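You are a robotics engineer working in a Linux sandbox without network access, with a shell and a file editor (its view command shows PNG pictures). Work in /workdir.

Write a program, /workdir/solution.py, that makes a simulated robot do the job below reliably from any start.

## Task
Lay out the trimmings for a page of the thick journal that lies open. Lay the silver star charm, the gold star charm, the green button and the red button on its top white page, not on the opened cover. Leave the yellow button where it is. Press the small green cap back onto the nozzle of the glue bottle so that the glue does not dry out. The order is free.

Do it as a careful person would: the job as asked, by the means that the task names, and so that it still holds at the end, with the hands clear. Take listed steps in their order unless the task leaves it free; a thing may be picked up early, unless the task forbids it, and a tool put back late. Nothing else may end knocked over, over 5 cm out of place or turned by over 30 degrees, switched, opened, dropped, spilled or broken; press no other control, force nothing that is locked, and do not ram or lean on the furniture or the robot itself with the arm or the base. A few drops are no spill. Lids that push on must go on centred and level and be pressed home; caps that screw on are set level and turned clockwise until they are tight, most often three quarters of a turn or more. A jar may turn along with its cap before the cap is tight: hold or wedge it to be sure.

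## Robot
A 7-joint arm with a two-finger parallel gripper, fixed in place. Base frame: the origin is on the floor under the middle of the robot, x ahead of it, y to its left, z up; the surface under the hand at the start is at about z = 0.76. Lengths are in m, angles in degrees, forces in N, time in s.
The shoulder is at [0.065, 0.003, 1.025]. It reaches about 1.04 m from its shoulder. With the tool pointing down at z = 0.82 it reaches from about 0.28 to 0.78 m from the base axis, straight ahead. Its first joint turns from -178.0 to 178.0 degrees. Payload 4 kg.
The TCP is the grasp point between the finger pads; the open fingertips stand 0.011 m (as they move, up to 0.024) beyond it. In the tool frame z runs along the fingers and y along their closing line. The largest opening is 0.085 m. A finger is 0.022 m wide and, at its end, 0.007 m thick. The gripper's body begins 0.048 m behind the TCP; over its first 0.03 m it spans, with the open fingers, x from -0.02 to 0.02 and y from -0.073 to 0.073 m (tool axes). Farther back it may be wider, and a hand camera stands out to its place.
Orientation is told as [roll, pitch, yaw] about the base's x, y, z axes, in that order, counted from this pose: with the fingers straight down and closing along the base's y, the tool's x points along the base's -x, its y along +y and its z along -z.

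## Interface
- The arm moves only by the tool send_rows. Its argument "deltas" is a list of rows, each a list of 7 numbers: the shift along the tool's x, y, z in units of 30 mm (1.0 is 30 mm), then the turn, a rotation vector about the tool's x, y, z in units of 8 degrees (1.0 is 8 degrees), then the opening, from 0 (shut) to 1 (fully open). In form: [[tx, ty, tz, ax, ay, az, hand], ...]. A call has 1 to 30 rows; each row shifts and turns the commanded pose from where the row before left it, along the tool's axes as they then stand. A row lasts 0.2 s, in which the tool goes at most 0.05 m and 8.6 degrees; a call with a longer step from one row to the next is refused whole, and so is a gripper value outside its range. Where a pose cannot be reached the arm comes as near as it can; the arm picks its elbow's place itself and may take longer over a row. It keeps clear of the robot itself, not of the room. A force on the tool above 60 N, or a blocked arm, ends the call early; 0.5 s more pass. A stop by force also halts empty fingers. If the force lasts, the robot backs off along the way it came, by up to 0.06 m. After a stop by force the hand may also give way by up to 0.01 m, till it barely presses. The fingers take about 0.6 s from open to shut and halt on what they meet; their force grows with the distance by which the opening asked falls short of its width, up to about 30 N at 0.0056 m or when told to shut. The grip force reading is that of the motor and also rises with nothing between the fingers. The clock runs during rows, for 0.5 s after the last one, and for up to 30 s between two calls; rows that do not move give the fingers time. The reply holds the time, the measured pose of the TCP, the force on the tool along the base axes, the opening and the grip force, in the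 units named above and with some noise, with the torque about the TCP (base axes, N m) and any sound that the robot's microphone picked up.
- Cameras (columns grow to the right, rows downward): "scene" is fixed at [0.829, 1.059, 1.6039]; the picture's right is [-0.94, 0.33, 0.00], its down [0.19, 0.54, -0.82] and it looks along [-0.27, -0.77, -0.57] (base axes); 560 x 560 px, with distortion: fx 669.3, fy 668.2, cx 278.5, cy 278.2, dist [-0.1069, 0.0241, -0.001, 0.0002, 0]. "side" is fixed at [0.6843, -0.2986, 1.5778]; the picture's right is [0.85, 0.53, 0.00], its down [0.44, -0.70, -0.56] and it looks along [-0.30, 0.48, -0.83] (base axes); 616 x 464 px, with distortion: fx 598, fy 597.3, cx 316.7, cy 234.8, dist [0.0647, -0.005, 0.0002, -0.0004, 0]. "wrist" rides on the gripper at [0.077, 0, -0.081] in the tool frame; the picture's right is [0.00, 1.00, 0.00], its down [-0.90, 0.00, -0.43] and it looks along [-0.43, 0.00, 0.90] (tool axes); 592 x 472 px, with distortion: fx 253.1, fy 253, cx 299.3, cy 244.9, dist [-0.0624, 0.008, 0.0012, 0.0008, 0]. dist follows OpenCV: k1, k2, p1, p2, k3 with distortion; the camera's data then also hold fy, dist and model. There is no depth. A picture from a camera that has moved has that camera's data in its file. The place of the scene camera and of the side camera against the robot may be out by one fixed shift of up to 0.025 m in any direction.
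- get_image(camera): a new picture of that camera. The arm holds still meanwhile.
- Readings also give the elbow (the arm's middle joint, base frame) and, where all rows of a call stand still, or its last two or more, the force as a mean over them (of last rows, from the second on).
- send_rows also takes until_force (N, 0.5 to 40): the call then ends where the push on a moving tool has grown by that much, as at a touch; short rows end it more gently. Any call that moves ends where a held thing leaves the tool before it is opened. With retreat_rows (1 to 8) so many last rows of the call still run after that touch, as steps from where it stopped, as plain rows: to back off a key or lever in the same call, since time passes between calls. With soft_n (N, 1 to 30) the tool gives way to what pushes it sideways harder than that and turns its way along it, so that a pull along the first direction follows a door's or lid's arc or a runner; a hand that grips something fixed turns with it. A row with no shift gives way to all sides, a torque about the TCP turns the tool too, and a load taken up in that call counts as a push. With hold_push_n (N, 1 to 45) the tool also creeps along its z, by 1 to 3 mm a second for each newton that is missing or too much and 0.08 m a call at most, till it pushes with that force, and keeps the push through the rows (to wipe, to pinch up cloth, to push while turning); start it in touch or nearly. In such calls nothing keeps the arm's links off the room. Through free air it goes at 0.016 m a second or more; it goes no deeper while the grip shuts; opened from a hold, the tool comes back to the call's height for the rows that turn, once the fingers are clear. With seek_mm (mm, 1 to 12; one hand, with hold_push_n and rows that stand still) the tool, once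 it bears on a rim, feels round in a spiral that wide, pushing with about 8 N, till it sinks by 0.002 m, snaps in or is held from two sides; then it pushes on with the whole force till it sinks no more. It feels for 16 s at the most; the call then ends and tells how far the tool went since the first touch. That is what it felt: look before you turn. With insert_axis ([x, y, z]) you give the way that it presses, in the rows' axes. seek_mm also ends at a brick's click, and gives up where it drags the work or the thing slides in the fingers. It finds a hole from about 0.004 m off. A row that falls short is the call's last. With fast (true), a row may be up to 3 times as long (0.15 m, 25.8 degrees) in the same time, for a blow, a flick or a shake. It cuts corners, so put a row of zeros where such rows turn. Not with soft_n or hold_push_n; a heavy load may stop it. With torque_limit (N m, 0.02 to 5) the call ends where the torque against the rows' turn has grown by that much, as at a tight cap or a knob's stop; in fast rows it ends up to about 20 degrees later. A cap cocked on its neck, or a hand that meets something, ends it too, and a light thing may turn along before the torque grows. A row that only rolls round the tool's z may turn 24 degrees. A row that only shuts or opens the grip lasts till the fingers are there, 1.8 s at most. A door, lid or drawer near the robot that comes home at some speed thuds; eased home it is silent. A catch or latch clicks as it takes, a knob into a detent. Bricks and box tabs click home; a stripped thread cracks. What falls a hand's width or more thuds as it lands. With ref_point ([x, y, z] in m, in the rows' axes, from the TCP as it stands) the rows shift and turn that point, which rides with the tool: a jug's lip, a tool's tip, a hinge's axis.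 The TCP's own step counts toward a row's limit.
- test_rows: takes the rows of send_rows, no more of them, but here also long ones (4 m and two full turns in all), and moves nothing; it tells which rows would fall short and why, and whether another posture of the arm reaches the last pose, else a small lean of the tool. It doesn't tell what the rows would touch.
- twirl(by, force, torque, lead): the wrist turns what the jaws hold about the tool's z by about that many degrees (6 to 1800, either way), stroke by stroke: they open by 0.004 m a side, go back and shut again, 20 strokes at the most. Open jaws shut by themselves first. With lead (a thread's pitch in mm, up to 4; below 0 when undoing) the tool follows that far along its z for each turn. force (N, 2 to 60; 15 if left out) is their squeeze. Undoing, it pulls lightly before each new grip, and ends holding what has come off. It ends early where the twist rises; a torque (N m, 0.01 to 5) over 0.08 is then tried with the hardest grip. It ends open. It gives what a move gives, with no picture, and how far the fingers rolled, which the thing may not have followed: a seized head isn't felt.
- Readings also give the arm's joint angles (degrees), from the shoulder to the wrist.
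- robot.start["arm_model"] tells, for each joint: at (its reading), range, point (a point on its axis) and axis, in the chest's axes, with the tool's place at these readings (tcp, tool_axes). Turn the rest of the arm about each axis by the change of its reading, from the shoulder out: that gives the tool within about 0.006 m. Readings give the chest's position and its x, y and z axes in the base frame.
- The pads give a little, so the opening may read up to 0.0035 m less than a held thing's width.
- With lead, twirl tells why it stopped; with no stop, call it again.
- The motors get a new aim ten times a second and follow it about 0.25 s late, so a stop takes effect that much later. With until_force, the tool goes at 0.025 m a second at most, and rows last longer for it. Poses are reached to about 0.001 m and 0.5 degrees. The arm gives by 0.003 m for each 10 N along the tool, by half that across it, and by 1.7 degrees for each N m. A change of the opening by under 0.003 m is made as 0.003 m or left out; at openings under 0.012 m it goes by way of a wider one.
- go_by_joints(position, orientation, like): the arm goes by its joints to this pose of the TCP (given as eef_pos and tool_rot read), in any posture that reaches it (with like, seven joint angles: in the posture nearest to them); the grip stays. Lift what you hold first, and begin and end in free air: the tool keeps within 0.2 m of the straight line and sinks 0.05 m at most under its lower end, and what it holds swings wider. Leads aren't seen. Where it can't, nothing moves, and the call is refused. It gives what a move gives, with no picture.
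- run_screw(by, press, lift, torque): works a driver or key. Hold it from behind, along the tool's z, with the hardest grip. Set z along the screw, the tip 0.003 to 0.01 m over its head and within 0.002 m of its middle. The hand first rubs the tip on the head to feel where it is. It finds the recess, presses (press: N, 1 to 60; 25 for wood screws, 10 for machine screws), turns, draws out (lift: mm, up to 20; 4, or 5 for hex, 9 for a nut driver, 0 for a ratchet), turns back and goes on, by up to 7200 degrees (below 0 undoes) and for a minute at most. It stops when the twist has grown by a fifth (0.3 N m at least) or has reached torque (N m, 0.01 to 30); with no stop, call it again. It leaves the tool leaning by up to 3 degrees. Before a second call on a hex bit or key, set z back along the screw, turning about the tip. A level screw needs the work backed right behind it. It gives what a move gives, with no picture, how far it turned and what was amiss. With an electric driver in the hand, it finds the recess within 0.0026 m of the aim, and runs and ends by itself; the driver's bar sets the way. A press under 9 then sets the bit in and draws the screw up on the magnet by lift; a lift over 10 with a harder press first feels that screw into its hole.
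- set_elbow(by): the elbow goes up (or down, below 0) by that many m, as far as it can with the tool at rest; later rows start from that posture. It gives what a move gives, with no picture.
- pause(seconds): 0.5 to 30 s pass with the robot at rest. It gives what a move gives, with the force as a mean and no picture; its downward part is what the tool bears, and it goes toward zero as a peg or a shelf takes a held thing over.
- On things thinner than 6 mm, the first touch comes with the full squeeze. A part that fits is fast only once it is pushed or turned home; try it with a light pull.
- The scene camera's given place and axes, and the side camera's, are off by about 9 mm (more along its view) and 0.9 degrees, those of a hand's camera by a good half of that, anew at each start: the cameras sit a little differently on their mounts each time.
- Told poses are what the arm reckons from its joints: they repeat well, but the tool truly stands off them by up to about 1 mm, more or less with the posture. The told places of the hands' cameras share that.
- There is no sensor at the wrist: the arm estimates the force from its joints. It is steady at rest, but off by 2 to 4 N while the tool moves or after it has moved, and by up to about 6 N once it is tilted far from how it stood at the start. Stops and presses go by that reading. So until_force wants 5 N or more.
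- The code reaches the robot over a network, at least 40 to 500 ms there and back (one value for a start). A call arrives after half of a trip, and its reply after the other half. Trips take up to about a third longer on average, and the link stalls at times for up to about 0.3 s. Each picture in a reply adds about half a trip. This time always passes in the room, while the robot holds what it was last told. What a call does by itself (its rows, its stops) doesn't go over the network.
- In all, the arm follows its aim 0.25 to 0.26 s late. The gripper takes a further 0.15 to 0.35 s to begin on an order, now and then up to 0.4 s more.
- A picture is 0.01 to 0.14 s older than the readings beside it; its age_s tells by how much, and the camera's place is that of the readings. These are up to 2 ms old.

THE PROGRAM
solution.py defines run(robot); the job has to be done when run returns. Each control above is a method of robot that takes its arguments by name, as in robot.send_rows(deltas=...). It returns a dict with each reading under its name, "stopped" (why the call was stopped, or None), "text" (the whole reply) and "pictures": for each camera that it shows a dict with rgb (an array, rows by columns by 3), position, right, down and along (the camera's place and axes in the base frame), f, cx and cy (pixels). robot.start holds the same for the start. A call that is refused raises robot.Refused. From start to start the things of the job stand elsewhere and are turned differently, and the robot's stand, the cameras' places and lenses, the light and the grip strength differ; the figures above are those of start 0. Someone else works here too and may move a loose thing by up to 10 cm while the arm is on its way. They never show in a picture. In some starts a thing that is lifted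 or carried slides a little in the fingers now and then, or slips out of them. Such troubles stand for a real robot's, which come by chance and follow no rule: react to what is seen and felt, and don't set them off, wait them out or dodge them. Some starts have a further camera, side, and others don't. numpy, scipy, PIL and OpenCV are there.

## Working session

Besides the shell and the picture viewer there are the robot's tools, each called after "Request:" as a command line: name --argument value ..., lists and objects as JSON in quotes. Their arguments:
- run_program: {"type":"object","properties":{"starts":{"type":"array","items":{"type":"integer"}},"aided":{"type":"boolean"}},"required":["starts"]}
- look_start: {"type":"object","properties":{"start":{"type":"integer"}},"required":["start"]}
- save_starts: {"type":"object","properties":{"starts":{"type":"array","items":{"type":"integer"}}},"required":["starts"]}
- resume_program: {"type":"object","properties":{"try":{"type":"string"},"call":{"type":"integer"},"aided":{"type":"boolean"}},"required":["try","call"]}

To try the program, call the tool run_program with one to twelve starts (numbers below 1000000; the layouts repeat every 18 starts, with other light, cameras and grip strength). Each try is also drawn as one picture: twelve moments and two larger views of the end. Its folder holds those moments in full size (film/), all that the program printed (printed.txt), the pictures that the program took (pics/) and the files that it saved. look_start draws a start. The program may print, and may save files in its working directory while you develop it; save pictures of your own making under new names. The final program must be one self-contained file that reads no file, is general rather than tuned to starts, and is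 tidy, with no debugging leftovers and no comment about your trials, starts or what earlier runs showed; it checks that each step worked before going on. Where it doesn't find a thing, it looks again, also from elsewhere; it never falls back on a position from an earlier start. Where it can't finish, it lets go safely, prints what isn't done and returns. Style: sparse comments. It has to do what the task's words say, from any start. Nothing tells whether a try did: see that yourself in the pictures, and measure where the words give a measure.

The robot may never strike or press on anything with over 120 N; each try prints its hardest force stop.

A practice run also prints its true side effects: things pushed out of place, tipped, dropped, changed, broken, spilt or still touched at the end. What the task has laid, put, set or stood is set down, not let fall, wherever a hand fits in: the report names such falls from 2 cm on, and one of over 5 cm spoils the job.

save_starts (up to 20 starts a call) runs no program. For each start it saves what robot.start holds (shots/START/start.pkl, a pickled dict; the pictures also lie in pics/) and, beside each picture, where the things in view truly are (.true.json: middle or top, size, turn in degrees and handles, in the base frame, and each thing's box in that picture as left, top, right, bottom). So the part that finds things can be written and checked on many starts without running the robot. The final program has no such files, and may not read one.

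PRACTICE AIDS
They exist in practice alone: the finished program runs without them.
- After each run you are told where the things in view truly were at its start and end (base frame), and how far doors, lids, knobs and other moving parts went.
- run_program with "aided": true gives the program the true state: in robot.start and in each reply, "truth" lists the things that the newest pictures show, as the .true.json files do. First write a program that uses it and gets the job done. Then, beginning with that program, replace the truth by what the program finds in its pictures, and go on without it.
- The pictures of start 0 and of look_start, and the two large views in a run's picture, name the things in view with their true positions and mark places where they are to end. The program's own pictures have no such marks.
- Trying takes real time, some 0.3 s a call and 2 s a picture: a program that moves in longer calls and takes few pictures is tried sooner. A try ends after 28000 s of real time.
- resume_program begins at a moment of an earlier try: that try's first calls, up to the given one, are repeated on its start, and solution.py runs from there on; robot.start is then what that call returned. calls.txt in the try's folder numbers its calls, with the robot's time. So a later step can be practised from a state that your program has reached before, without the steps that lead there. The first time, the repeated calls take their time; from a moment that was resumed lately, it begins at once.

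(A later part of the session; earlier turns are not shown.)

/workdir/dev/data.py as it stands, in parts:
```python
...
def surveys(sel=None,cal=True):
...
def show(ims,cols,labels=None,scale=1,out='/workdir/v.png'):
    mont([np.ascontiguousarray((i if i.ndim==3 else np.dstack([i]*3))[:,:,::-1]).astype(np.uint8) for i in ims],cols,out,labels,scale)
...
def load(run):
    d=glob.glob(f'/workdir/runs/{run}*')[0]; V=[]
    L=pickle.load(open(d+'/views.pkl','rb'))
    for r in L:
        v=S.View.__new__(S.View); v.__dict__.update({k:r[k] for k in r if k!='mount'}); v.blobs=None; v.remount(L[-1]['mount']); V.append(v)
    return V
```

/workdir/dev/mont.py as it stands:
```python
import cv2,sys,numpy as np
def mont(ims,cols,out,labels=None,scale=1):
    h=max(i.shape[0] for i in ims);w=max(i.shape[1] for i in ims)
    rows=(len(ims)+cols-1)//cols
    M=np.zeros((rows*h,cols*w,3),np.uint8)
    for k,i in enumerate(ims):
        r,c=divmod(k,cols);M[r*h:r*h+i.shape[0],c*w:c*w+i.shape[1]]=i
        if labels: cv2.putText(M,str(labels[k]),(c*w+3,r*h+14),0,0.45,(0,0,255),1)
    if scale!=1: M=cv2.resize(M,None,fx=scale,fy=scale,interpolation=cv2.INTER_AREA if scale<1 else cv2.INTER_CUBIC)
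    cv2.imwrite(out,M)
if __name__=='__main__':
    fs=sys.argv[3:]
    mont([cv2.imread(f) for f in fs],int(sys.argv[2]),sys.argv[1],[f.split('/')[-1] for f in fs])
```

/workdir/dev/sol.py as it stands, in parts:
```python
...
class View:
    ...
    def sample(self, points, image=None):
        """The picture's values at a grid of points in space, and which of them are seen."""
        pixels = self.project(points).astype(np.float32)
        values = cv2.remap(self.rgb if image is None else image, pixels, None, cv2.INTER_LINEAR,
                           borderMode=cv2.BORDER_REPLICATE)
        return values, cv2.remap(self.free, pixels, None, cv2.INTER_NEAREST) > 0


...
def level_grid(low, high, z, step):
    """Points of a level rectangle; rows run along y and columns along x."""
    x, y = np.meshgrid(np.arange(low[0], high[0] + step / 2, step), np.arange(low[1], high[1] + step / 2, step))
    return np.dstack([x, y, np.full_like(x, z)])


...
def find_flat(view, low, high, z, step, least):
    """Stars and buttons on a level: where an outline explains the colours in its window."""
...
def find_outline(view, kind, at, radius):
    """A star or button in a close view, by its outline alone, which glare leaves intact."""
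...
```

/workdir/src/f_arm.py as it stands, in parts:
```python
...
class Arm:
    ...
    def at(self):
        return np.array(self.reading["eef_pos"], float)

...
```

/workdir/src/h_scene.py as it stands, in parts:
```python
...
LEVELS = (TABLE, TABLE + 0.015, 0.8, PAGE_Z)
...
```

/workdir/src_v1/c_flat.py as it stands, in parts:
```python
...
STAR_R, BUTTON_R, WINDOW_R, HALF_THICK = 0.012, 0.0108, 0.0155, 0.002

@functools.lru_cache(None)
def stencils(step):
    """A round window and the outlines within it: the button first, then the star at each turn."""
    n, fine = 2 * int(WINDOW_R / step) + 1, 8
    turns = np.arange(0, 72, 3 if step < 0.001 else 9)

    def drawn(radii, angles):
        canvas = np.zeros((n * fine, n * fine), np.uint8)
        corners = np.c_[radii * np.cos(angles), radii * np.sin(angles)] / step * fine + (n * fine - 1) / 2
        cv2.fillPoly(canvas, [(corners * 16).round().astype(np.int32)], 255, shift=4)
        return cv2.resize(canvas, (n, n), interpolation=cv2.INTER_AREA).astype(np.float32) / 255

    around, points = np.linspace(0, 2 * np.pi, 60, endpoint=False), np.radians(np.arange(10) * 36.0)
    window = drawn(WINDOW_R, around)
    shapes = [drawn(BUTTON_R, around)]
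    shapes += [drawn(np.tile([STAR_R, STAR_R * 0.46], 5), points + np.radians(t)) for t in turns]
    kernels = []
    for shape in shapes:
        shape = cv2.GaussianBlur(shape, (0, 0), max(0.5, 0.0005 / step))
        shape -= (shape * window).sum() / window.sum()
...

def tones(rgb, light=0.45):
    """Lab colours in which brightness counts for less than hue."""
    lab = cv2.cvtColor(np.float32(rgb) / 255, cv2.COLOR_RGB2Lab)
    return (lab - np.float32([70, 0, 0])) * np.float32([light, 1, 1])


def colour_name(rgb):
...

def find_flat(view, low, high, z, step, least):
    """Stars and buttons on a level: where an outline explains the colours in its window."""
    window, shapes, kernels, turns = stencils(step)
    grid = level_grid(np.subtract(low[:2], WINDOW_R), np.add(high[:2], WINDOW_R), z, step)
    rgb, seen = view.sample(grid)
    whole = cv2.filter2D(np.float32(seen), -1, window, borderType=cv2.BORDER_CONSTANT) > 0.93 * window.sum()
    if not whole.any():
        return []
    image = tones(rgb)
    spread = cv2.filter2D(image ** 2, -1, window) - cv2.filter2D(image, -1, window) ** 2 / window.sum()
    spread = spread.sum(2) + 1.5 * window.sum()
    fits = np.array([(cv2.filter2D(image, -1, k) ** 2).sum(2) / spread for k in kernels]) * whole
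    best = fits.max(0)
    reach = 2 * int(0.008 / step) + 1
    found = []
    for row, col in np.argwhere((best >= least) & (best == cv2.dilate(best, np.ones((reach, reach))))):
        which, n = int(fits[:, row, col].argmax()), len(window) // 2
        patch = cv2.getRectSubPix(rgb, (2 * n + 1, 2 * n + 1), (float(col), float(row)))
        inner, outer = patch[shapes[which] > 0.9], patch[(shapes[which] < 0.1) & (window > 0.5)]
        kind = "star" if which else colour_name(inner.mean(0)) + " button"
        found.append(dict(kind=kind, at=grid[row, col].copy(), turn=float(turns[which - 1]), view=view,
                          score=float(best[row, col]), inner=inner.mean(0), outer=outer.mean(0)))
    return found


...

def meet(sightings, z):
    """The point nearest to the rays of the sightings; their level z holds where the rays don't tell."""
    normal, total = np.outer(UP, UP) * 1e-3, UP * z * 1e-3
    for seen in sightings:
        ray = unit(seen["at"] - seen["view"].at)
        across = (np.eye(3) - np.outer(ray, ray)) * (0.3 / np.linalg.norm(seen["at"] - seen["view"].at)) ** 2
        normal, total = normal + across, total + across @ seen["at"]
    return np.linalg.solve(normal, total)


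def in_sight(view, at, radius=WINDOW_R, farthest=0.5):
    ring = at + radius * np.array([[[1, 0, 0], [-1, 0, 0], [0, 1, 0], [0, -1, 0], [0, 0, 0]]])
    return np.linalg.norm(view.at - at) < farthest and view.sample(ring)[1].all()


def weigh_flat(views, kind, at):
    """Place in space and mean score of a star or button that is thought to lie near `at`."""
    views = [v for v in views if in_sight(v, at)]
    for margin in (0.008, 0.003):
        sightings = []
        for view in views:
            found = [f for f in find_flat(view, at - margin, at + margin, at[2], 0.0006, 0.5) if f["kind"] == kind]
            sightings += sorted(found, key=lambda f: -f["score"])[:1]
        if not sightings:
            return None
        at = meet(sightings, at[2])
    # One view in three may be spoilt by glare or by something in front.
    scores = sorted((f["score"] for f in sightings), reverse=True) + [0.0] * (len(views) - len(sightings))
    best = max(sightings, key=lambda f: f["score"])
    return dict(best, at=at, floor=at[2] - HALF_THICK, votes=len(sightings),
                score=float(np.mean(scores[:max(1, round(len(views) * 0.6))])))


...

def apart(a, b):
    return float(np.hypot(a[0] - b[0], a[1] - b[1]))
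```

Request:
run_program --starts '[5,4,2]'

```text
start 5: the program ran to its end; ended at 165 s after 85 calls; force stops 0; side effects: none; picture: runs/011_start5/film.png
truly, at the start (base frame, m): star charm middle [0.431, 0.108, 0.761], turned -100.0 degrees; journal's first page top [0.704, 0.222, 0.838], turned -27.0 degrees; button middle [0.474, 0.432, 0.762], turned -4.0 degrees; button middle [0.501, 0.026, 0.762], turned 18.0 degrees; star charm middle [0.369, 0.478, 0.761], turned 20.0 degrees; glue bottle middle [0.53, 0.447, 0.845], turned 134.0 degrees; glue cap middle [0.47, 0.247, 0.771], turned -90.0 degrees; journal cover middle [0.602, 0.279, 0.796], turned to 190.0 degrees (shut 0.0, open 190.0); button middle [0.535, 0.097, 0.762], turned -90.0 degrees; first journal insert middle [0.699, 0.224, 0.832], turned to 14.1 degrees (shut 0.0, open 180.0)
truly, at the end (base frame, m): star charm middle [0.603, 0.092, 0.774], turned -106.0 degrees; journal's first page top [0.708, 0.22, 0.822], turned -27.0 degrees; button middle [0.474, 0.432, 0.762], turned -4.0 degrees; button middle [0.501, 0.026, 0.762], turned 18.0 degrees; star charm middle [0.663, 0.194, 0.824], turned 21.0 degrees; glue bottle middle [0.53, 0.447, 0.845], turned 134.0 degrees; first journal insert middle [0.702, 0.223, 0.817], turned to 0.0 degrees (shut 0.0, open 180.0); second journal insert middle [0.704, 0.224, 0.806], turned to -0.0 degrees (shut 0.0, open 175.0); third journal insert middle [0.707, 0.223, 0.794], turned to -0.0 degrees (shut 0.0, open 160.0); journal middle [0.702, 0.218, 0.78], turned -43.0 degrees; journal cover middle [0.6, 0.28, 0.81], turned to 190.0 degrees (shut 0.0, open 190.0); seahorse chipboard shape middle [0.66, -0.001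, 0.775], turned -90.0 degrees; button middle [0.535, 0.097, 0.762], turned -90.0 degrees; jellyfish chipboard shape middle [0.755, -0.008, 0.775], turned -90.0 degrees; glue cap middle [0.47, 0.247, 0.771], turned -90.0 degrees; lighthouse chipboard shape middle [0.662, -0.03, 0.775], turned -90.0 degrees
truly, parts that move: journal cover turns from 0 (shut) to 190 (open) degrees: 190 at the start, 190 to 190 on the way, 190 at the end; first journal insert turns from 0 (shut) to 180 (open) degrees: 14.1 at the start, -0 to 14.1 on the way, 0 at the end; second journal insert turns from 0 (shut) to 175 (open) degrees: -0 at the start, -0 to -0 on the way, -0 at the end; third journal insert turns from 0 (shut) to 160 (open) degrees: -0 at the start, -0 to -0 on the way, -0 at the end
star: it slipped from the fingers
Traceback (most recent call last):
  File "solution.py", line 1233, in run
    try: _run(robot)
         ~~~~^^^^^^^
  File "solution.py", line 1197, in run
    job.attempt(job.missing()[0])
    ~~~~~~~~~~~^^^^^^^^^^^^^^^^^^
  File "solution.py", line 1174, in attempt
    thing = self.seek(kind)
  File "solution.py", line 1170, in seek
    raise Trouble(f"no {kind} was found")
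<run_path>.Trouble: no star was found

start 4: the program ran to its end; ended at 287 s after 168 calls; force stops 0; side effects: none; picture: runs/011_start4/film.png
truly, at the start (base frame, m): star charm middle [0.354, 0.165, 0.761], turned 37.0 degrees; journal's first page top [0.716, 0.124, 0.835], turned -74.0 degrees; button middle [0.519, 0.105, 0.762], turned -31.0 degrees; button middle [0.439, 0.008, 0.762], turned -95.0 degrees; star charm middle [0.4, 0.305, 0.761], turned -91.0 degrees; glue bottle middle [0.365, 0.466, 0.845], turned 13.0 degrees
truly, at the end (base frame, m): star charm middle [0.682, 0.091, 0.824], turned 44.0 degrees; journal's first page top [0.716, 0.121, 0.822], turned -74.0 degrees; button middle [0.726, 0.1, 0.824], turned -25.0 degrees; button middle [0.713, 0.144, 0.824], turned -106.0 degrees; star charm middle [0.667, 0.133, 0.824], turned -96.0 degrees; glue bottle middle [0.365, 0.466, 0.845], turned 13.0 degrees; seahorse chipboard shape middle [0.61, -0.001, 0.775], turned -90.0 degrees; button middle [0.431, -0.08, 0.762], turned -90.0 degrees; lighthouse chipboard shape middle [0.612, -0.03, 0.775], turned -90.0 degrees; first journal insert middle [0.714, 0.127, 0.817], turned to -0.0 degrees (shut 0.0, open 180.0); sailing boat chipboard shape middle [0.598, -0.067, 0.775], turned -90.0 degrees; second journal insert middle [0.716, 0.126, 0.806], turned to -0.0 degrees (shut 0.0, open 175.0); journal cover middle [0.687, 0.24, 0.81], turned to 190.0 degrees (shut 0.0, open 190.0); third journal insert middle [0.718, 0.124, 0.794], turned to -0.0 degrees (shut 0.0, open 160.0); kelp chipboard shape middle [0.6, -0.111, 0.775], turned -90.0 degrees; journal middle [0.711, 0.123, 0.78], turned -90.0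 degrees
truly, parts that move: first journal insert turns from 0 (shut) to 180 (open) degrees: 11.5 at the start, -0 to 11.5 on the way, -0 at the end; second journal insert turns from 0 (shut) to 175 (open) degrees: -0 at the start, -0 to -0 on the way, -0 at the end; third journal insert turns from 0 (shut) to 160 (open) degrees: -0 at the start, -0 to -0 on the way, -0 at the end; journal cover turns from 0 (shut) to 190 (open) degrees: 190 at the start, 190 to 190 on the way, 190 at the end; trinket box lid turns from 0 (shut) to 110 (open) degrees: -0 at the start, -0 to -0 on the way, -0 at the end
star: it slipped from the fingers
star: it is not where it was

start 2: the program ran to its end; ended at 164 s after 84 calls; force stops 0; side effects: none; picture: runs/011_start2/film.png
truly, at the start (base frame, m): star charm middle [0.482, -0.186, 0.761], turned 9.0 degrees; journal's first page top [0.715, 0.171, 0.822], turned -142.0 degrees; button middle [0.474, -0.112, 0.762], turned -71.0 degrees; button middle [0.386, -0.248, 0.762], turned -161.0 degrees; star charm middle [0.294, 0.028, 0.761], turned 99.0 degrees; glue bottle middle [0.366, 0.039, 0.845], turned -74.0 degrees; glue cap middle [0.42, -0.105, 0.771], turned -90.0 degrees; button middle [0.485, -0.255, 0.762], turned -90.0 degrees; kelp chipboard shape middle [0.6, -0.111, 0.775], turned -90.0 degrees; sailing boat chipboard shape middle [0.598, -0.067, 0.775], turned -90.0 degrees; starfish sticker middle [0.621, -0.192, 0.774], its own corners [[0.601, -0.166, 0.774], [0.601, -0.218, 0.774], [0.651, -0.218, 0.774], [0.651, -0.166, 0.774]], 100% lying open; kelp sticker middle [0.593, -0.254, 0.774], its own corners [[0.579, -0.225, 0.774], [0.579, -0.282, 0.774], [0.607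, -0.282, 0.774], [0.607, -0.225, 0.774]], 100% lying open; lighthouse chipboard shape middle [0.612, -0.03, 0.775], turned -90.0 degrees; fair winds sticker middle [0.626, -0.254, 0.774], its own corners [[0.614, -0.225, 0.774], [0.614, -0.282, 0.774], [0.638, -0.282, 0.774], [0.638, -0.225, 0.774]], 100% lying open; seahorse chipboard shape middle [0.61, -0.001, 0.775], turned -90.0 degrees; herring sticker middle [0.67, -0.255, 0.774], its own corners [[0.646, -0.227, 0.774], [0.646, -0.283, 0.774], [0.694, -0.283, 0.774], [0.694, -0.227, 0.774]], 100% lying open
truly, at the end (base frame, m): star charm middle [0.672, 0.192, 0.824], turned 7.0 degrees; journal's first page top [0.715, 0.171, 0.822], turned -142.0 degrees; button middle [0.474, -0.112, 0.762], turned -71.0 degrees; button middle [0.386, -0.248, 0.762], turned -161.0 degrees; star charm middle [0.28, 0.007, 0.761], turned 97.0 degrees; glue bottle middle [0.366, 0.039, 0.845], turned -74.0 degrees; first journal insert middle [0.72, 0.176, 0.817], turned to -0.0 degrees (shut 0.0, open 180.0); second journal insert middle [0.72, 0.174, 0.806], turned to -0.0 degrees (shut 0.0, open 175.0); third journal insert middle [0.718, 0.171, 0.794], turned to -0.0 degrees (shut 0.0, open 160.0); journal cover middle [0.814, 0.246, 0.815], turned to 186.0 degrees (shut 0.0, open 190.0); journal middle [0.715, 0.178, 0.78], turned -157.0 degrees; trinket box lid middle [0.923, 0.171, 0.804], turned to -0.0 degrees (shut 0.0, open 110.0); jellyfish chipboard shape middle [0.705, -0.008, 0.775], turned -90.0 degrees; wooden trinket box middle [0.923, 0.171, 0.787], turned -99.0 degrees; seahorse chipboard shape middle [0.61, -0.001, 0.775], turned -90.0 degrees; striped paper square middle [0.772, -0.031, 0.777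], its own corners [[0.746, -0.018, 0.777], [0.76, -0.057, 0.777], [0.798, -0.044, 0.777], [0.785, -0.005, 0.777]], 100% lying open
truly, parts that move: first journal insert turns from 0 (shut) to 180 (open) degrees: -0 at the start, -0 to -0 on the way, -0 at the end; second journal insert turns from 0 (shut) to 175 (open) degrees: -0 at the start, -0 to -0 on the way, -0 at the end; third journal insert turns from 0 (shut) to 160 (open) degrees: -0 at the start, -0 to -0 on the way, -0 at the end; journal cover turns from 0 (shut) to 190 (open) degrees: 186 at the start, 186 to 186 on the way, 186 at the end; trinket box lid turns from 0 (shut) to 110 (open) degrees: -0 at the start, -0 to -0 on the way, -0 at the end
Traceback (most recent call last):
  File "solution.py", line 1233, in run
    try: _run(robot)
         ~~~~^^^^^^^
  File "solution.py", line 1197, in run
    job.attempt(job.missing()[0])
    ~~~~~~~~~~~^^^^^^^^^^^^^^^^^^
  File "solution.py", line 1174, in attempt
    thing = self.seek(kind)
  File "solution.py", line 1170, in seek
    raise Trouble(f"no {kind} was found")
<run_path>.Trouble: no star was found
```

```bash
cd /workdir && cat > lg.sh <<'E'
#!/bin/bash
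# lg.sh RUN pattern before after
grep -n -B${3:-3} -A${4:-3} -- "$2" /workdir/runs/$1*/log.txt | sed 's/ q \[[^]]*\]//; s/{.until_force.: 6}/UF/; s/stopped in row/s/' | cut -c1-${5:-210}
E
chmod +x lg.sh; ./lg.sh 011_start5 "! send" 4 14; echo; ./lg.sh 011_start4 "! send" 4 1; echo; grep -v "send\|look \|  bottle" runs/011_start2/log.txt | cut -c1-330 | tail -9
```

```text
62-    send 4 UF at [0.4308, 0.109, 0.7836] turn 28 lean -0.3 w 0.0283 F [0.3, -1.0, -0.3] t 105.2 s 4: the force on the 
63-    send 2  at [0.4309, 0.109, 0.7841] turn 28 lean -0.3 w 0.0216 F [1.0, -1.5, 0.9] t 106.7  
64-DONE pick ['star'] False
65-  way [0.6884, 0.2359, 0.8454] 20.5761 0.0 0.0 cost 0.0186 rank 0
66:  ! send Trouble('it slipped from the fingers') at [0.6066, 0.0941, 0.8218] turn 21 lean -0.1 w 0.0 F [-1.7, 0.1, -0.9] t 109.7 s 10: the held thing  
67-  ! lay Trouble('it slipped from the fingers') 
68-    send 3  at [0.6068, 0.094, 0.867] turn 21 lean -0.1 w 0.0 F [0.0, -0.3, 0.1] t 111.0  
69-    send 5  at [0.6061, 0.0942, 1.0499] turn 21 lean 0.0 w 0.0 F [-0.5, -1.7, -2.3] t 112.7  
70-    send 12  at [0.6067, 0.0928, 1.0501] turn 110 lean 5.2 w 0.0847 F [0.2, -1.1, -0.9] t 115.8  
71-   look 18
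72-    send 14  at [0.6063, 0.0955, 1.051] turn 9 lean 20.0 w 0.0847 F [0.1, -0.5, -2.3] t 119.7  
73-   look 19
74-    send 14  at [0.6068, 0.0936, 1.0489] turn -90 lean 5.0 w 0.0847 F [-1.0, -0.9, -0.1] t 123.6  
75-   look 20
76-page 0.8s False ([0.7072, 0.223, 0.822], 333, 0.98)
77-  bottle False [0.5304, 0.4474, 0.8985]
78-stock 7.9s [('red button', [0.4742, 0.4326, 0.762], 0.9, None), ('yellow button', [0.5355, 0.0979, 0.762], 0.9, None), ('star', [0.6626, 0.1945, 0.8251], 0.88, None), ('green button', [0.5017, 0.0267, 0.762]
79-    send 7  at [0.5393, 0.3605, 1.0196] turn -90 lean 0.0 w 0.0847 F [0.7, -0.8, 0.2] t 135.0  
80-   look 21

35-    send 4 UF at [0.3981, 0.3055, 0.7836] turn 0 lean 0.2 w 0.0288 F [-1.3, -2.0, 0.9] t 74.0 s 4: the force on the 
36-    send 2  at [0.3983, 0.3058, 0.7841] turn 0 lean 0.3 w 0.0216 F [0.1, -1.3, 1.1] t 75.5  
37-DONE pick [] False
38-  way [0.6616, 0.1348, 0.8454] 2.6325 0.0 0.0 cost 0.0227 rank 0
39:  ! send Trouble('it slipped from the fingers') at [0.6613, 0.1343, 0.8774] turn 3 lean -0.3 w 0.0 F [-1.5, -1.8, 1.5] t 80.2 s 17: the held thing  
40-  ! lay Trouble('it slipped from the fingers') 

  again star ([1.1, -0.7, 0.0], 0.8)
page 0.8s False ([0.7181, 0.1688, 0.822], 218, 0.99)
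DONE lay ['star'] False
  way [0.2806, 0.0022, 0.7717] 150.5731 4.0 -0.028 cost 3.5059 rank 0
  again star ([0.8, 0.4, 0.0], 0.94)
stock 0.2s [('red button', [0.4735, -0.112, 0.762], 0.93, None), ('green button', [0.3857, -0.2479, 0.762], 0.91, None), ('yellow button', [0.4842, -0.2549, 0.762], 0.89, None), ('cap', [0.4196, -0.1051, 0.7705], 0.95, None)] bottle [0.3656, 0.0392, 0.898]
DONE pick ['star'] False
page 7.7s False ([0.7155, 0.1715, 0.822], 218, 0.97)
stock 45.5s [('red button', [0.4735, -0.112, 0.762], 0.94, None), ('yellow button', [0.4843, -0.2548, 0.762], 0.92, None), ('green button', [0.3852, -0.248, 0.762], 0.92, None), ('star', [0.6702, 0.1921, 0.8241], 0.7, None), ('cap', [0.4197, -0.1049, 0.7705], 0.94, None)] bottle [0.3674, 0.0399, 0.9033]
```

```bash
cd /workdir && cat > dev/t_v.py <<'E'
from data import *
# t_v.py run x y z half idx...
run=sys.argv[1]; at=np.array(list(map(float,sys.argv[2:5]))); h=float(sys.argv[5]); V=load(run); ims=[];lab=[]
for i in map(int,sys.argv[6:]):
    g=S.level_grid(at[:2]-h,at[:2]+h,at[2],h/130); rgb,seen=V[i].sample(g); rgb=rgb.copy(); rgb[~seen]//=2
    ims.append(rgb[::-1]); f=S.find_flat(V[i],at-0.006,at+0.006,at[2],0.0006,0.2); o=S.find_outline(V[i],'star',at,0.006)
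    lab.append(f"{i} f{max([x['score'] for x in f]+[0]):.2f} o{o['score']:.2f}")
show(ims,min(len(ims),6),lab)
E
cd dev; grep -n "look" ../runs/011_start2/log.txt | sed -n 15,22p | tr '\n' ' '; python t_v.py 011_start2 0.28 0.007 0.762 0.06 17 18 19 20 21; cp ../v.png ../v2.png;  python t_v.py 011_start5 0.603 0.092 0.775 0.06 18 19 20 22 26 31; python - <<'E'
import cv2,numpy as np
a=cv2.imread('/workdir/v2.png');b=cv2.imread('/workdir/v.png');w=max(a.shape[1],b.shape[1])
cv2.imwrite('/workdir/v.png',np.vstack([np.pad(x,((0,0),(0,w-x.shape[1]),(0,0))) for x in(a,b)]))
E
```

```text
46:   look 14 50:   look 15 55:   look 16 59:   look 17 68:   look 18 70:   look 19 72:   look 20 77:   look 21 
```

View /workdir/v.png

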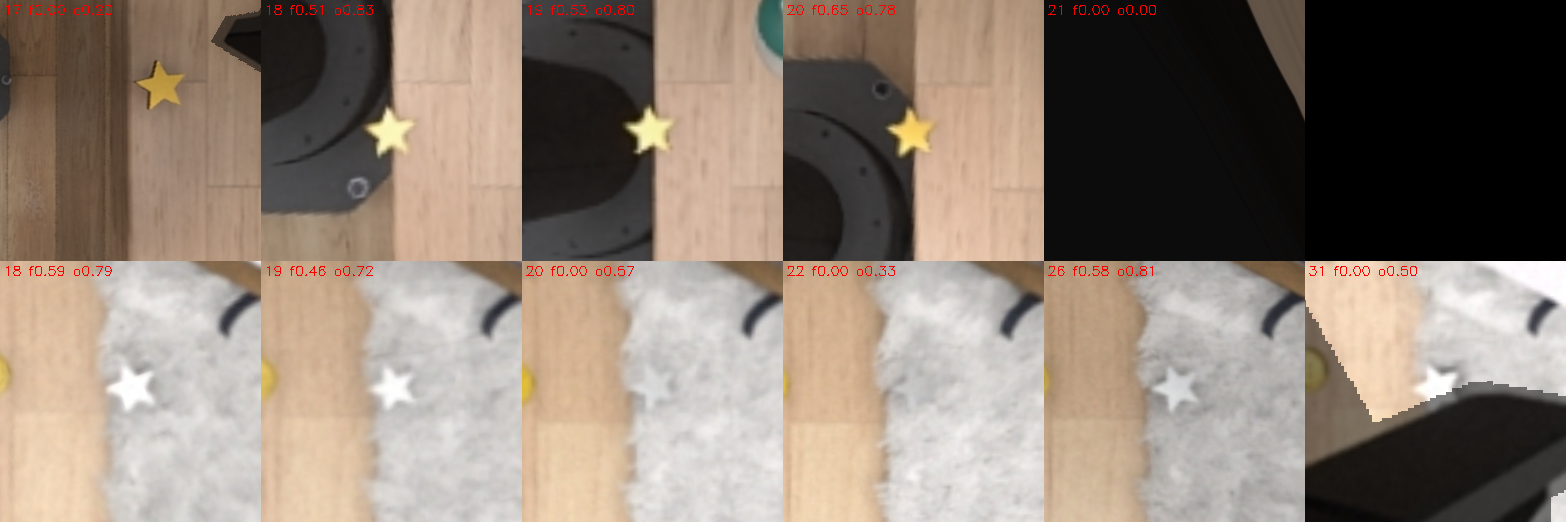

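```bash
cd /workdir && python - <<'E'
p='src/c_flat.py'; s=open(p).read()
a=s.index('@functools.lru_cache(None)\ndef stencils'); b=s.index('def tones')
s=s[:a]+'''@functools.lru_cache(None)
def stencils(step):
    """A round window and the shapes within it: the button first, then the star at each turn."""
    n, fine = 2 * int(WINDOW_R / step) + 1, 8
    turns = np.arange(0, 72, 3 if step < 0.001 else 9)

    def drawn(radii, angles):
        canvas = np.zeros((n * fine, n * fine), np.uint8)
        corners = np.c_[radii * np.cos(angles), radii * np.sin(angles)] / step * fine + (n * fine - 1) / 2
        cv2.fillPoly(canvas, [(corners * 16).round().astype(np.int32)], 255, shift=4)
        return cv2.resize(canvas, (n, n), interpolation=cv2.INTER_AREA).astype(np.float32) / 255

    around, points = np.linspace(0, 2 * np.pi, 60, endpoint=False), np.radians(np.arange(10) * 36.0)
    shapes = [drawn(BUTTON_R, around)]
    shapes += [drawn(np.tile([STAR_R, STAR_R * 0.46], 5), points + np.radians(t)) for t in turns]
    return drawn(WINDOW_R, around), shapes, turns


'''+s[b:]
a=s.index('def find_flat'); b=s.index('def meet')
s=s[:a]+'''def fits_by_colour(rgb, seen, step):
    """For each shape and place, how much of the colours in the window the shape explains."""
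    window, shapes, _ = stencils(step)
    image = tones(rgb)
    whole = cv2.filter2D(np.float32(seen), -1, window, borderType=cv2.BORDER_CONSTANT) > 0.93 * window.sum()
    spread = cv2.filter2D(image ** 2, -1, window) - cv2.filter2D(image, -1, window) ** 2 / window.sum()
    fits = []
    for shape in shapes:
        shape = cv2.GaussianBlur(shape, (0, 0), max(0.5, 0.0005 / step))
        shape -= (shape * window).sum() / window.sum()
        fits.append((cv2.filter2D(image, -1, shape * window) ** 2).sum(2) / (shape * shape * window).sum())
    return np.array(fits) * whole / (spread.sum(2) + 1.5 * window.sum())


def edge_directions(image):
    """Per pixel, the edge's direction as a doubled-angle vector, and its energy."""
    gx, gy = (np.atleast_3d(cv2.Sobel(image, cv2.CV_32F, dx, 1 - dx, scale=0.125)) for dx in (1, 0))
    return np.dstack([(gx * gx - gy * gy).sum(2), (2 * gx * gy).sum(2)]), (gx * gx + gy * gy).sum(2)


def fits_by_outline(rgb, seen, step):
    """For each shape and place, how well the edges follow its outline; glare and backgrounds matter less here."""
    blur = min(0.8, 0.0005 / step)
    directions, energy = edge_directions(cv2.GaussianBlur(tones(rgb, 1.0), (0, 0), blur))
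    directions *= (seen / (energy + 0.6 * step / 0.0004))[:, :, None]
    directions = np.pad(directions, [(len(stencils(step)[0]) // 2,)] * 2 + [(0,)])
    outlines = (edge_directions(cv2.GaussianBlur(shape, (0, 0), blur)) for shape in stencils(step)[1])
    return np.array([cv2.matchTemplate(directions, wanted / weight.sum(), cv2.TM_CCORR) for wanted, weight in outlines])


def find_flat(view, low, high, z, step, least, fitter):
    """Stars and buttons on a level, the best fit first."""
    window, shapes, turns = stencils(step)
    n = len(window) // 2
    grid = level_grid(np.subtract(low[:2], n * step), np.add(high[:2], n * step), z, step)
    rgb, seen = view.sample(grid)
    if not seen[n:-n, n:-n].any():
        return []
    fits = fitter(rgb, seen, step)[:, n:-n, n:-n]
    best = fits.max(0)
    reach = 2 * int(0.008 / step) + 1
    found = []
    for row, col in np.argwhere((best >= least) & (best == cv2.dilate(best, np.ones((reach, reach))))):
        which, patch = int(fits[:, row, col].argmax()), rgb[row:row + 2 * n + 1, col:col + 2 * n + 1]
        inner, outer = patch[shapes[which] > 0.9], patch[(shapes[which] < 0.1) & (window > 0.5)]
        cells = np.argwhere(best >= 0.95 * best[row, col])
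        middle = cells[np.abs(cells - (row, col)).max(1) * step < 0.002].mean(0)
        found.append(dict(kind="star" if which else colour_name(inner.mean(0)) + " button", turn=float(turns[which - 1]),
                          at=grid[n, n] + step * np.array([middle[1], middle[0], 0]), score=float(best[row, col]),
                          view=view, outer=outer.mean(0)))
    return sorted(found, key=lambda f: -f["score"])


def find_outline(view, kind, at, radius, least):
    """A star or button of that kind near a place, or None."""
    found = find_flat(view, at - radius, at + radius, at[2], 0.0004, least, fits_by_outline)
    return next((f for f in found if f["kind"] == kind), None)


'''+s[b:]
a=s.index('def weigh_flat'); b=s.index('def apart')
s=s[:a]+'''def weigh_flat(views, kind, at, fitter):
    """Place in space and mean score of a star or button that is thought to lie near `at`."""
    views = [v for v in views if in_sight(v, at)]
    for margin in (0.008, 0.003):
        sightings = []
        for view in views:
            sightings += [f for f in find_flat(view, at - margin, at + margin, at[2], 0.0006, 0.4, fitter) if f["kind"] == kind][:1]
        if not sightings:
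            return None
        at = meet(sightings, at[2])
    # One view in three may be spoilt by glare or by something in front.
    scores = sorted((f["score"] for f in sightings), reverse=True) + [0.0] * (len(views) - len(sightings))
    best = max(sightings, key=lambda f: f["score"])
    return dict(best, at=at, floor=at[2] - HALF_THICK, votes=len(sightings),
                score=float(np.mean(scores[:max(1, round(len(views) * 0.6))])))


def search_flat(views, low, high, levels, fitters=((fits_by_colour, 0.55, 0.66), (fits_by_outline, 0.35, 0.5))):
    """All stars and buttons that several views agree on, the most certain first."""
    things = []
    for z, (fitter, for_hint, for_thing) in itertools.product(np.add(levels, HALF_THICK), fitters):
        hints = []
        for view in views:
            near_low, near_high = np.maximum(low, view.at[:2] - 0.33), np.minimum(high, view.at[:2] + 0.33)
            if (near_low < near_high).all():
                hints += [f for f in find_flat(view, near_low, near_high, z, 0.0013, for_hint, fitter) if "other" not in f["kind"]]
        tried = [t["at"] for t in things]
        for hint in sorted(hints, key=lambda f: -f["score"]):
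            alike = [f for f in hints if f["kind"] == hint["kind"] and apart(f["at"], hint["at"]) < 0.008]
            if len(alike) >= 2 and all(apart(hint["at"], t) > 0.012 for t in tried):
                tried.append(hint["at"])
                thing = weigh_flat(views, hint["kind"], np.mean([f["at"] for f in alike], 0), fitter)
                printed_on_blue = thing and thing["outer"][2] > 1.2 * thing["outer"][0]
                if thing and thing["score"] > for_thing and abs(thing["at"][2] - z) < 0.016 and not printed_on_blue:
                    things += [thing] if all(apart(thing["at"], t["at"]) > 0.012 for t in things) else []
    return things


'''+s[b:]
open(p,'w').write(s)
E
cat > dev/t_out.py <<'E'
from data import *
import time
sel=list(map(int,sys.argv[1:]))
for s,d,V,T in surveys(sel):
    t0=time.time()
    F=S.search_flat(V,*S.AREA,S.LEVELS[:2],((S.fits_by_outline,0.3,0.3),))
    tru=[np.array(t['centre']) for t in T if t['name'] in('star charm','button')]
    good=[];bad=[]
    for f in F:
        e=min(tru,key=lambda t:S.apart(t,f['at']))-f['at']
        (good if np.linalg.norm(e[:2])<0.006 else bad).append(f"{f['kind'][:3]} {f['score']:.2f}"+(f" e{np.linalg.norm(e[:2])*1000:.1f}/{e[2]*1000:.0f}" if np.linalg.norm(e[:2])<0.006 else f" {f['at'].round(3)} v{f['votes']}"))
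    print(s,f"{time.time()-t0:.0f}s",good,'BAD',bad,flush=True)
E
cd dev; export OMP_NUM_THREADS=1; (python t_out.py 18 19 20 21 22 23 > /tmp/a.txt 2>&1 & sleep 2; python t_out.py 27 28 29 30 31 32 > /tmp/b.txt 2>&1; wait); cat /tmp/a.txt /tmp/b.txt | cut -c1-420
```

```text
18 36s ['red 0.96 e0.6/0', 'gre 0.97 e0.7/-0', 'yel 0.94 e0.8/-1', 'sta 0.79 e1.5/-3', 'sta 0.79 e1.8/-2'] BAD ['yel 0.51 [0.42  0.212 0.766] v6', 'sta 0.46 [ 0.65  -0.062  0.776] v7', 'sta 0.42 [ 0.663 -0.25   0.774] v2']
19 30s ['red 0.98 e0.9/0', 'yel 0.96 e0.8/-0', 'gre 0.92 e1.0/1', 'sta 0.85 e2.1/-2', 'sta 0.78 e1.6/-2'] BAD ['gre 0.45 [0.521 0.199 0.769] v5', 'gre 0.51 [ 0.699 -0.151  0.775] v3']
20 31s ['gre 0.97 e1.3/-1', 'red 0.97 e0.9/-1', 'yel 0.95 e1.2/-1', 'sta 0.86 e2.0/-4', 'sta 0.69 e0.8/-2'] BAD ['sta 0.41 [ 0.669 -0.196  0.762] v1']
21 26s ['gre 0.97 e2.2/1', 'yel 0.95 e2.0/-0', 'red 0.97 e2.0/1', 'sta 0.79 e1.9/-3', 'sta 0.71 e3.7/-1'] BAD ['yel 0.48 [ 0.742 -0.275  0.772] v3', 'sta 0.43 [ 0.663 -0.25   0.772] v2', 'sta 0.42 [ 0.821 -0.263  0.777] v1']
22 31s ['red 0.97 e1.0/-0', 'gre 0.96 e0.9/-0', 'yel 0.95 e0.9/-1', 'sta 0.79 e2.3/-3', 'sta 0.68 e0.4/-2'] BAD ['yel 0.47 [ 0.743 -0.225  0.774] v3', 'sta 0.40 [ 0.669 -0.203  0.762] v1']
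23 32s ['gre 0.96 e1.1/-0', 'yel 0.95 e1.1/-1', 'red 0.97 e0.7/1', 'sta 0.81 e0.2/-3', 'sta 0.81 e2.0/-2'] BAD ['yel 0.47 [ 0.794 -0.226  0.774] v2', 'sta 0.42 [ 0.714 -0.201  0.775] v3']
27 28s ['gre 0.97 e0.6/1', 'red 0.95 e0.6/-0', 'yel 0.94 e0.3/-1', 'sta 0.76 e1.2/-2', 'sta 0.84 e1.4/-3'] BAD ['yel 0.46 [ 0.793 -0.274  0.774] v2', 'sta 0.42 [ 0.714 -0.249  0.774] v2']
28 26s ['red 0.97 e1.2/0', 'gre 0.97 e1.1/0', 'yel 0.95 e1.0/-1', 'sta 0.80 e0.8/-3', 'sta 0.78 e1.7/-2'] BAD ['yel 0.48 [ 0.743 -0.224  0.773] v2', 'yel 0.42 [0.418 0.257 0.76 ] v4', 'sta 0.41 [ 0.661 -0.199  0.777] v1']
29 22s ['red 0.97 e1.2/1', 'gre 0.96 e0.8/1', 'yel 0.93 e1.0/-1', 'sta 0.70 e1.5/-2', 'sta 0.80 e0.5/-3'] BAD ['yel 0.46 [ 0.47  -0.073  0.768] v4', 'sta 0.48 [ 0.701 -0.011  0.775] v6', 'yel 0.33 [ 0.651 -0.102  0.775] v2', 'sta 0.40 [ 0.714 -0.2    0.775] v2']
30 25s ['red 0.98 e0.8/0', 'gre 0.97 e0.7/-0', 'yel 0.95 e0.9/-0', 'sta 0.78 e1.9/-3', 'sta 0.65 e1.7/-2'] BAD ['yel 0.46 [ 0.792 -0.275  0.775] v2', 'sta 0.42 [ 0.714 -0.25   0.773] v2']
31 27s ['gre 0.97 e1.2/0', 'red 0.97 e0.9/0', 'yel 0.96 e1.1/-1', 'sta 0.80 e1.8/-2', 'sta 0.76 e0.4/-1'] BAD ['yel 0.47 [ 0.744 -0.274  0.774] v3']
32 27s ['red 0.97 e0.8/1', 'gre 0.96 e0.8/1', 'yel 0.95 e0.7/-1', 'sta 0.80 e1.6/-3', 'sta 0.83 e1.0/-2'] BAD ['gre 0.51 [ 0.7   -0.053  0.775] v6']
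```

```bash
cd /workdir && grep -v "  send\|look \|  bottle" runs/011_start4/log.txt | cut -c1-420 | sed -n 6,26p; grep -c thud runs/011_start*/log.txt; grep thud runs/011_start*/log.txt | cut -c1-200
```

```text
  way [0.6616, 0.1348, 0.8454] 2.6325 0.0 0.0 cost 0.0227 rank 0
  ! send Trouble('it slipped from the fingers') at [0.6613, 0.1343, 0.8774] turn 3 lean -0.3 w 0.0 F [-1.5, -1.8, 1.5] q [17, 50, 10, 60, -8, 71, -5] t 80.2 stopped in row 17: the held thing  
  ! lay Trouble('it slipped from the fingers') 
page 0.8s False ([0.7182, 0.1258, 0.822], 285, 0.96)
stock 4.6s [('yellow button', [0.4303, -0.0797, 0.762], 0.91, None), ('green button', [0.4384, 0.0084, 0.762], 0.89, None), ('star', [0.3522, 0.1639, 0.762], 0.81, None), ('cap', [0.3655, 0.07, 0.7705], 0.91, None), ('red button', [0.5192, 0.1052, 0.762], 0.89, None), ('star', [0.66, 0.1419, 0.8315], 0.88, None)] bottle [0.364, 0.4653, 0.8985]
  way [0.3522, 0.1639, 0.7834] 125.2833 0.0 0.0 cost 0.0178 rank 0
  again star None
  ! pick Trouble('it is not where it was') 
stock 8.5s [('yellow button', [0.4303, -0.0797, 0.762], 0.91, None), ('star', [0.66, 0.1419, 0.8315], 0.88, None), ('red button', [0.5183, 0.105, 0.762], 0.9, None), ('green button', [0.4385, 0.0075, 0.762], 0.88, None), ('star', [0.4002, 0.2029, 0.762], 0.81, None), ('cap', [0.3654, 0.0696, 0.7705], 0.85, None)] bottle [0.3638, 0.4671, 0.8966]
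  way [0.4002, 0.2029, 0.7834] -83.1855 0.0 0.0 cost 0.0468 rank 0
  again star ([-0.5, 1.2, 0.0], 0.9)
DONE pick [] False
  way [0.6799, 0.0914, 0.8454] -81.6131 0.0 0.0 cost 0.1525 rank 0
page 0.6s False ([0.7182, 0.1258, 0.822], 285, 0.96)
  again star ([-0.4, 0.6, 0.0], 0.91)
page 0.8s False ([0.7168, 0.1223, 0.822], 285, 0.96)
DONE lay ['star'] False
  way [0.66, 0.1419, 0.8529] -82.6928 0.0 0.0 cost 0.0132 rank 0
  again star ([0.6, -6.1, 0.0], 0.83)
DONE pick ['star'] False
  way [0.6664, 0.1322, 0.8454] -77.697 0.0 0.0 cost 0.1628 rank 0
runs/011_start2/log.txt:0
runs/011_start4/log.txt:1
runs/011_start5/log.txt:1
runs/011_start4/log.txt:    send 26 {'until_force': 6} at [0.6795, 0.0919, 0.8462] turn -81 lean 0.0 w 0.0216 F [-2.2, 0.2, 0.5] q [-4, 56, -29, 59, 25, 70, -104] t 150.6 stopped in row 23: the force 
runs/011_start5/log.txt:    send 22 {'until_force': 6} at [0.6625, 0.1932, 0.846] turn 38 lean 0.2 w 0.0216 F [0.6, -0.1, -0.3] q [20, 54, 5, 58, -4, 68, 23] t 88.3 stopped in row 20: the force on th 
```

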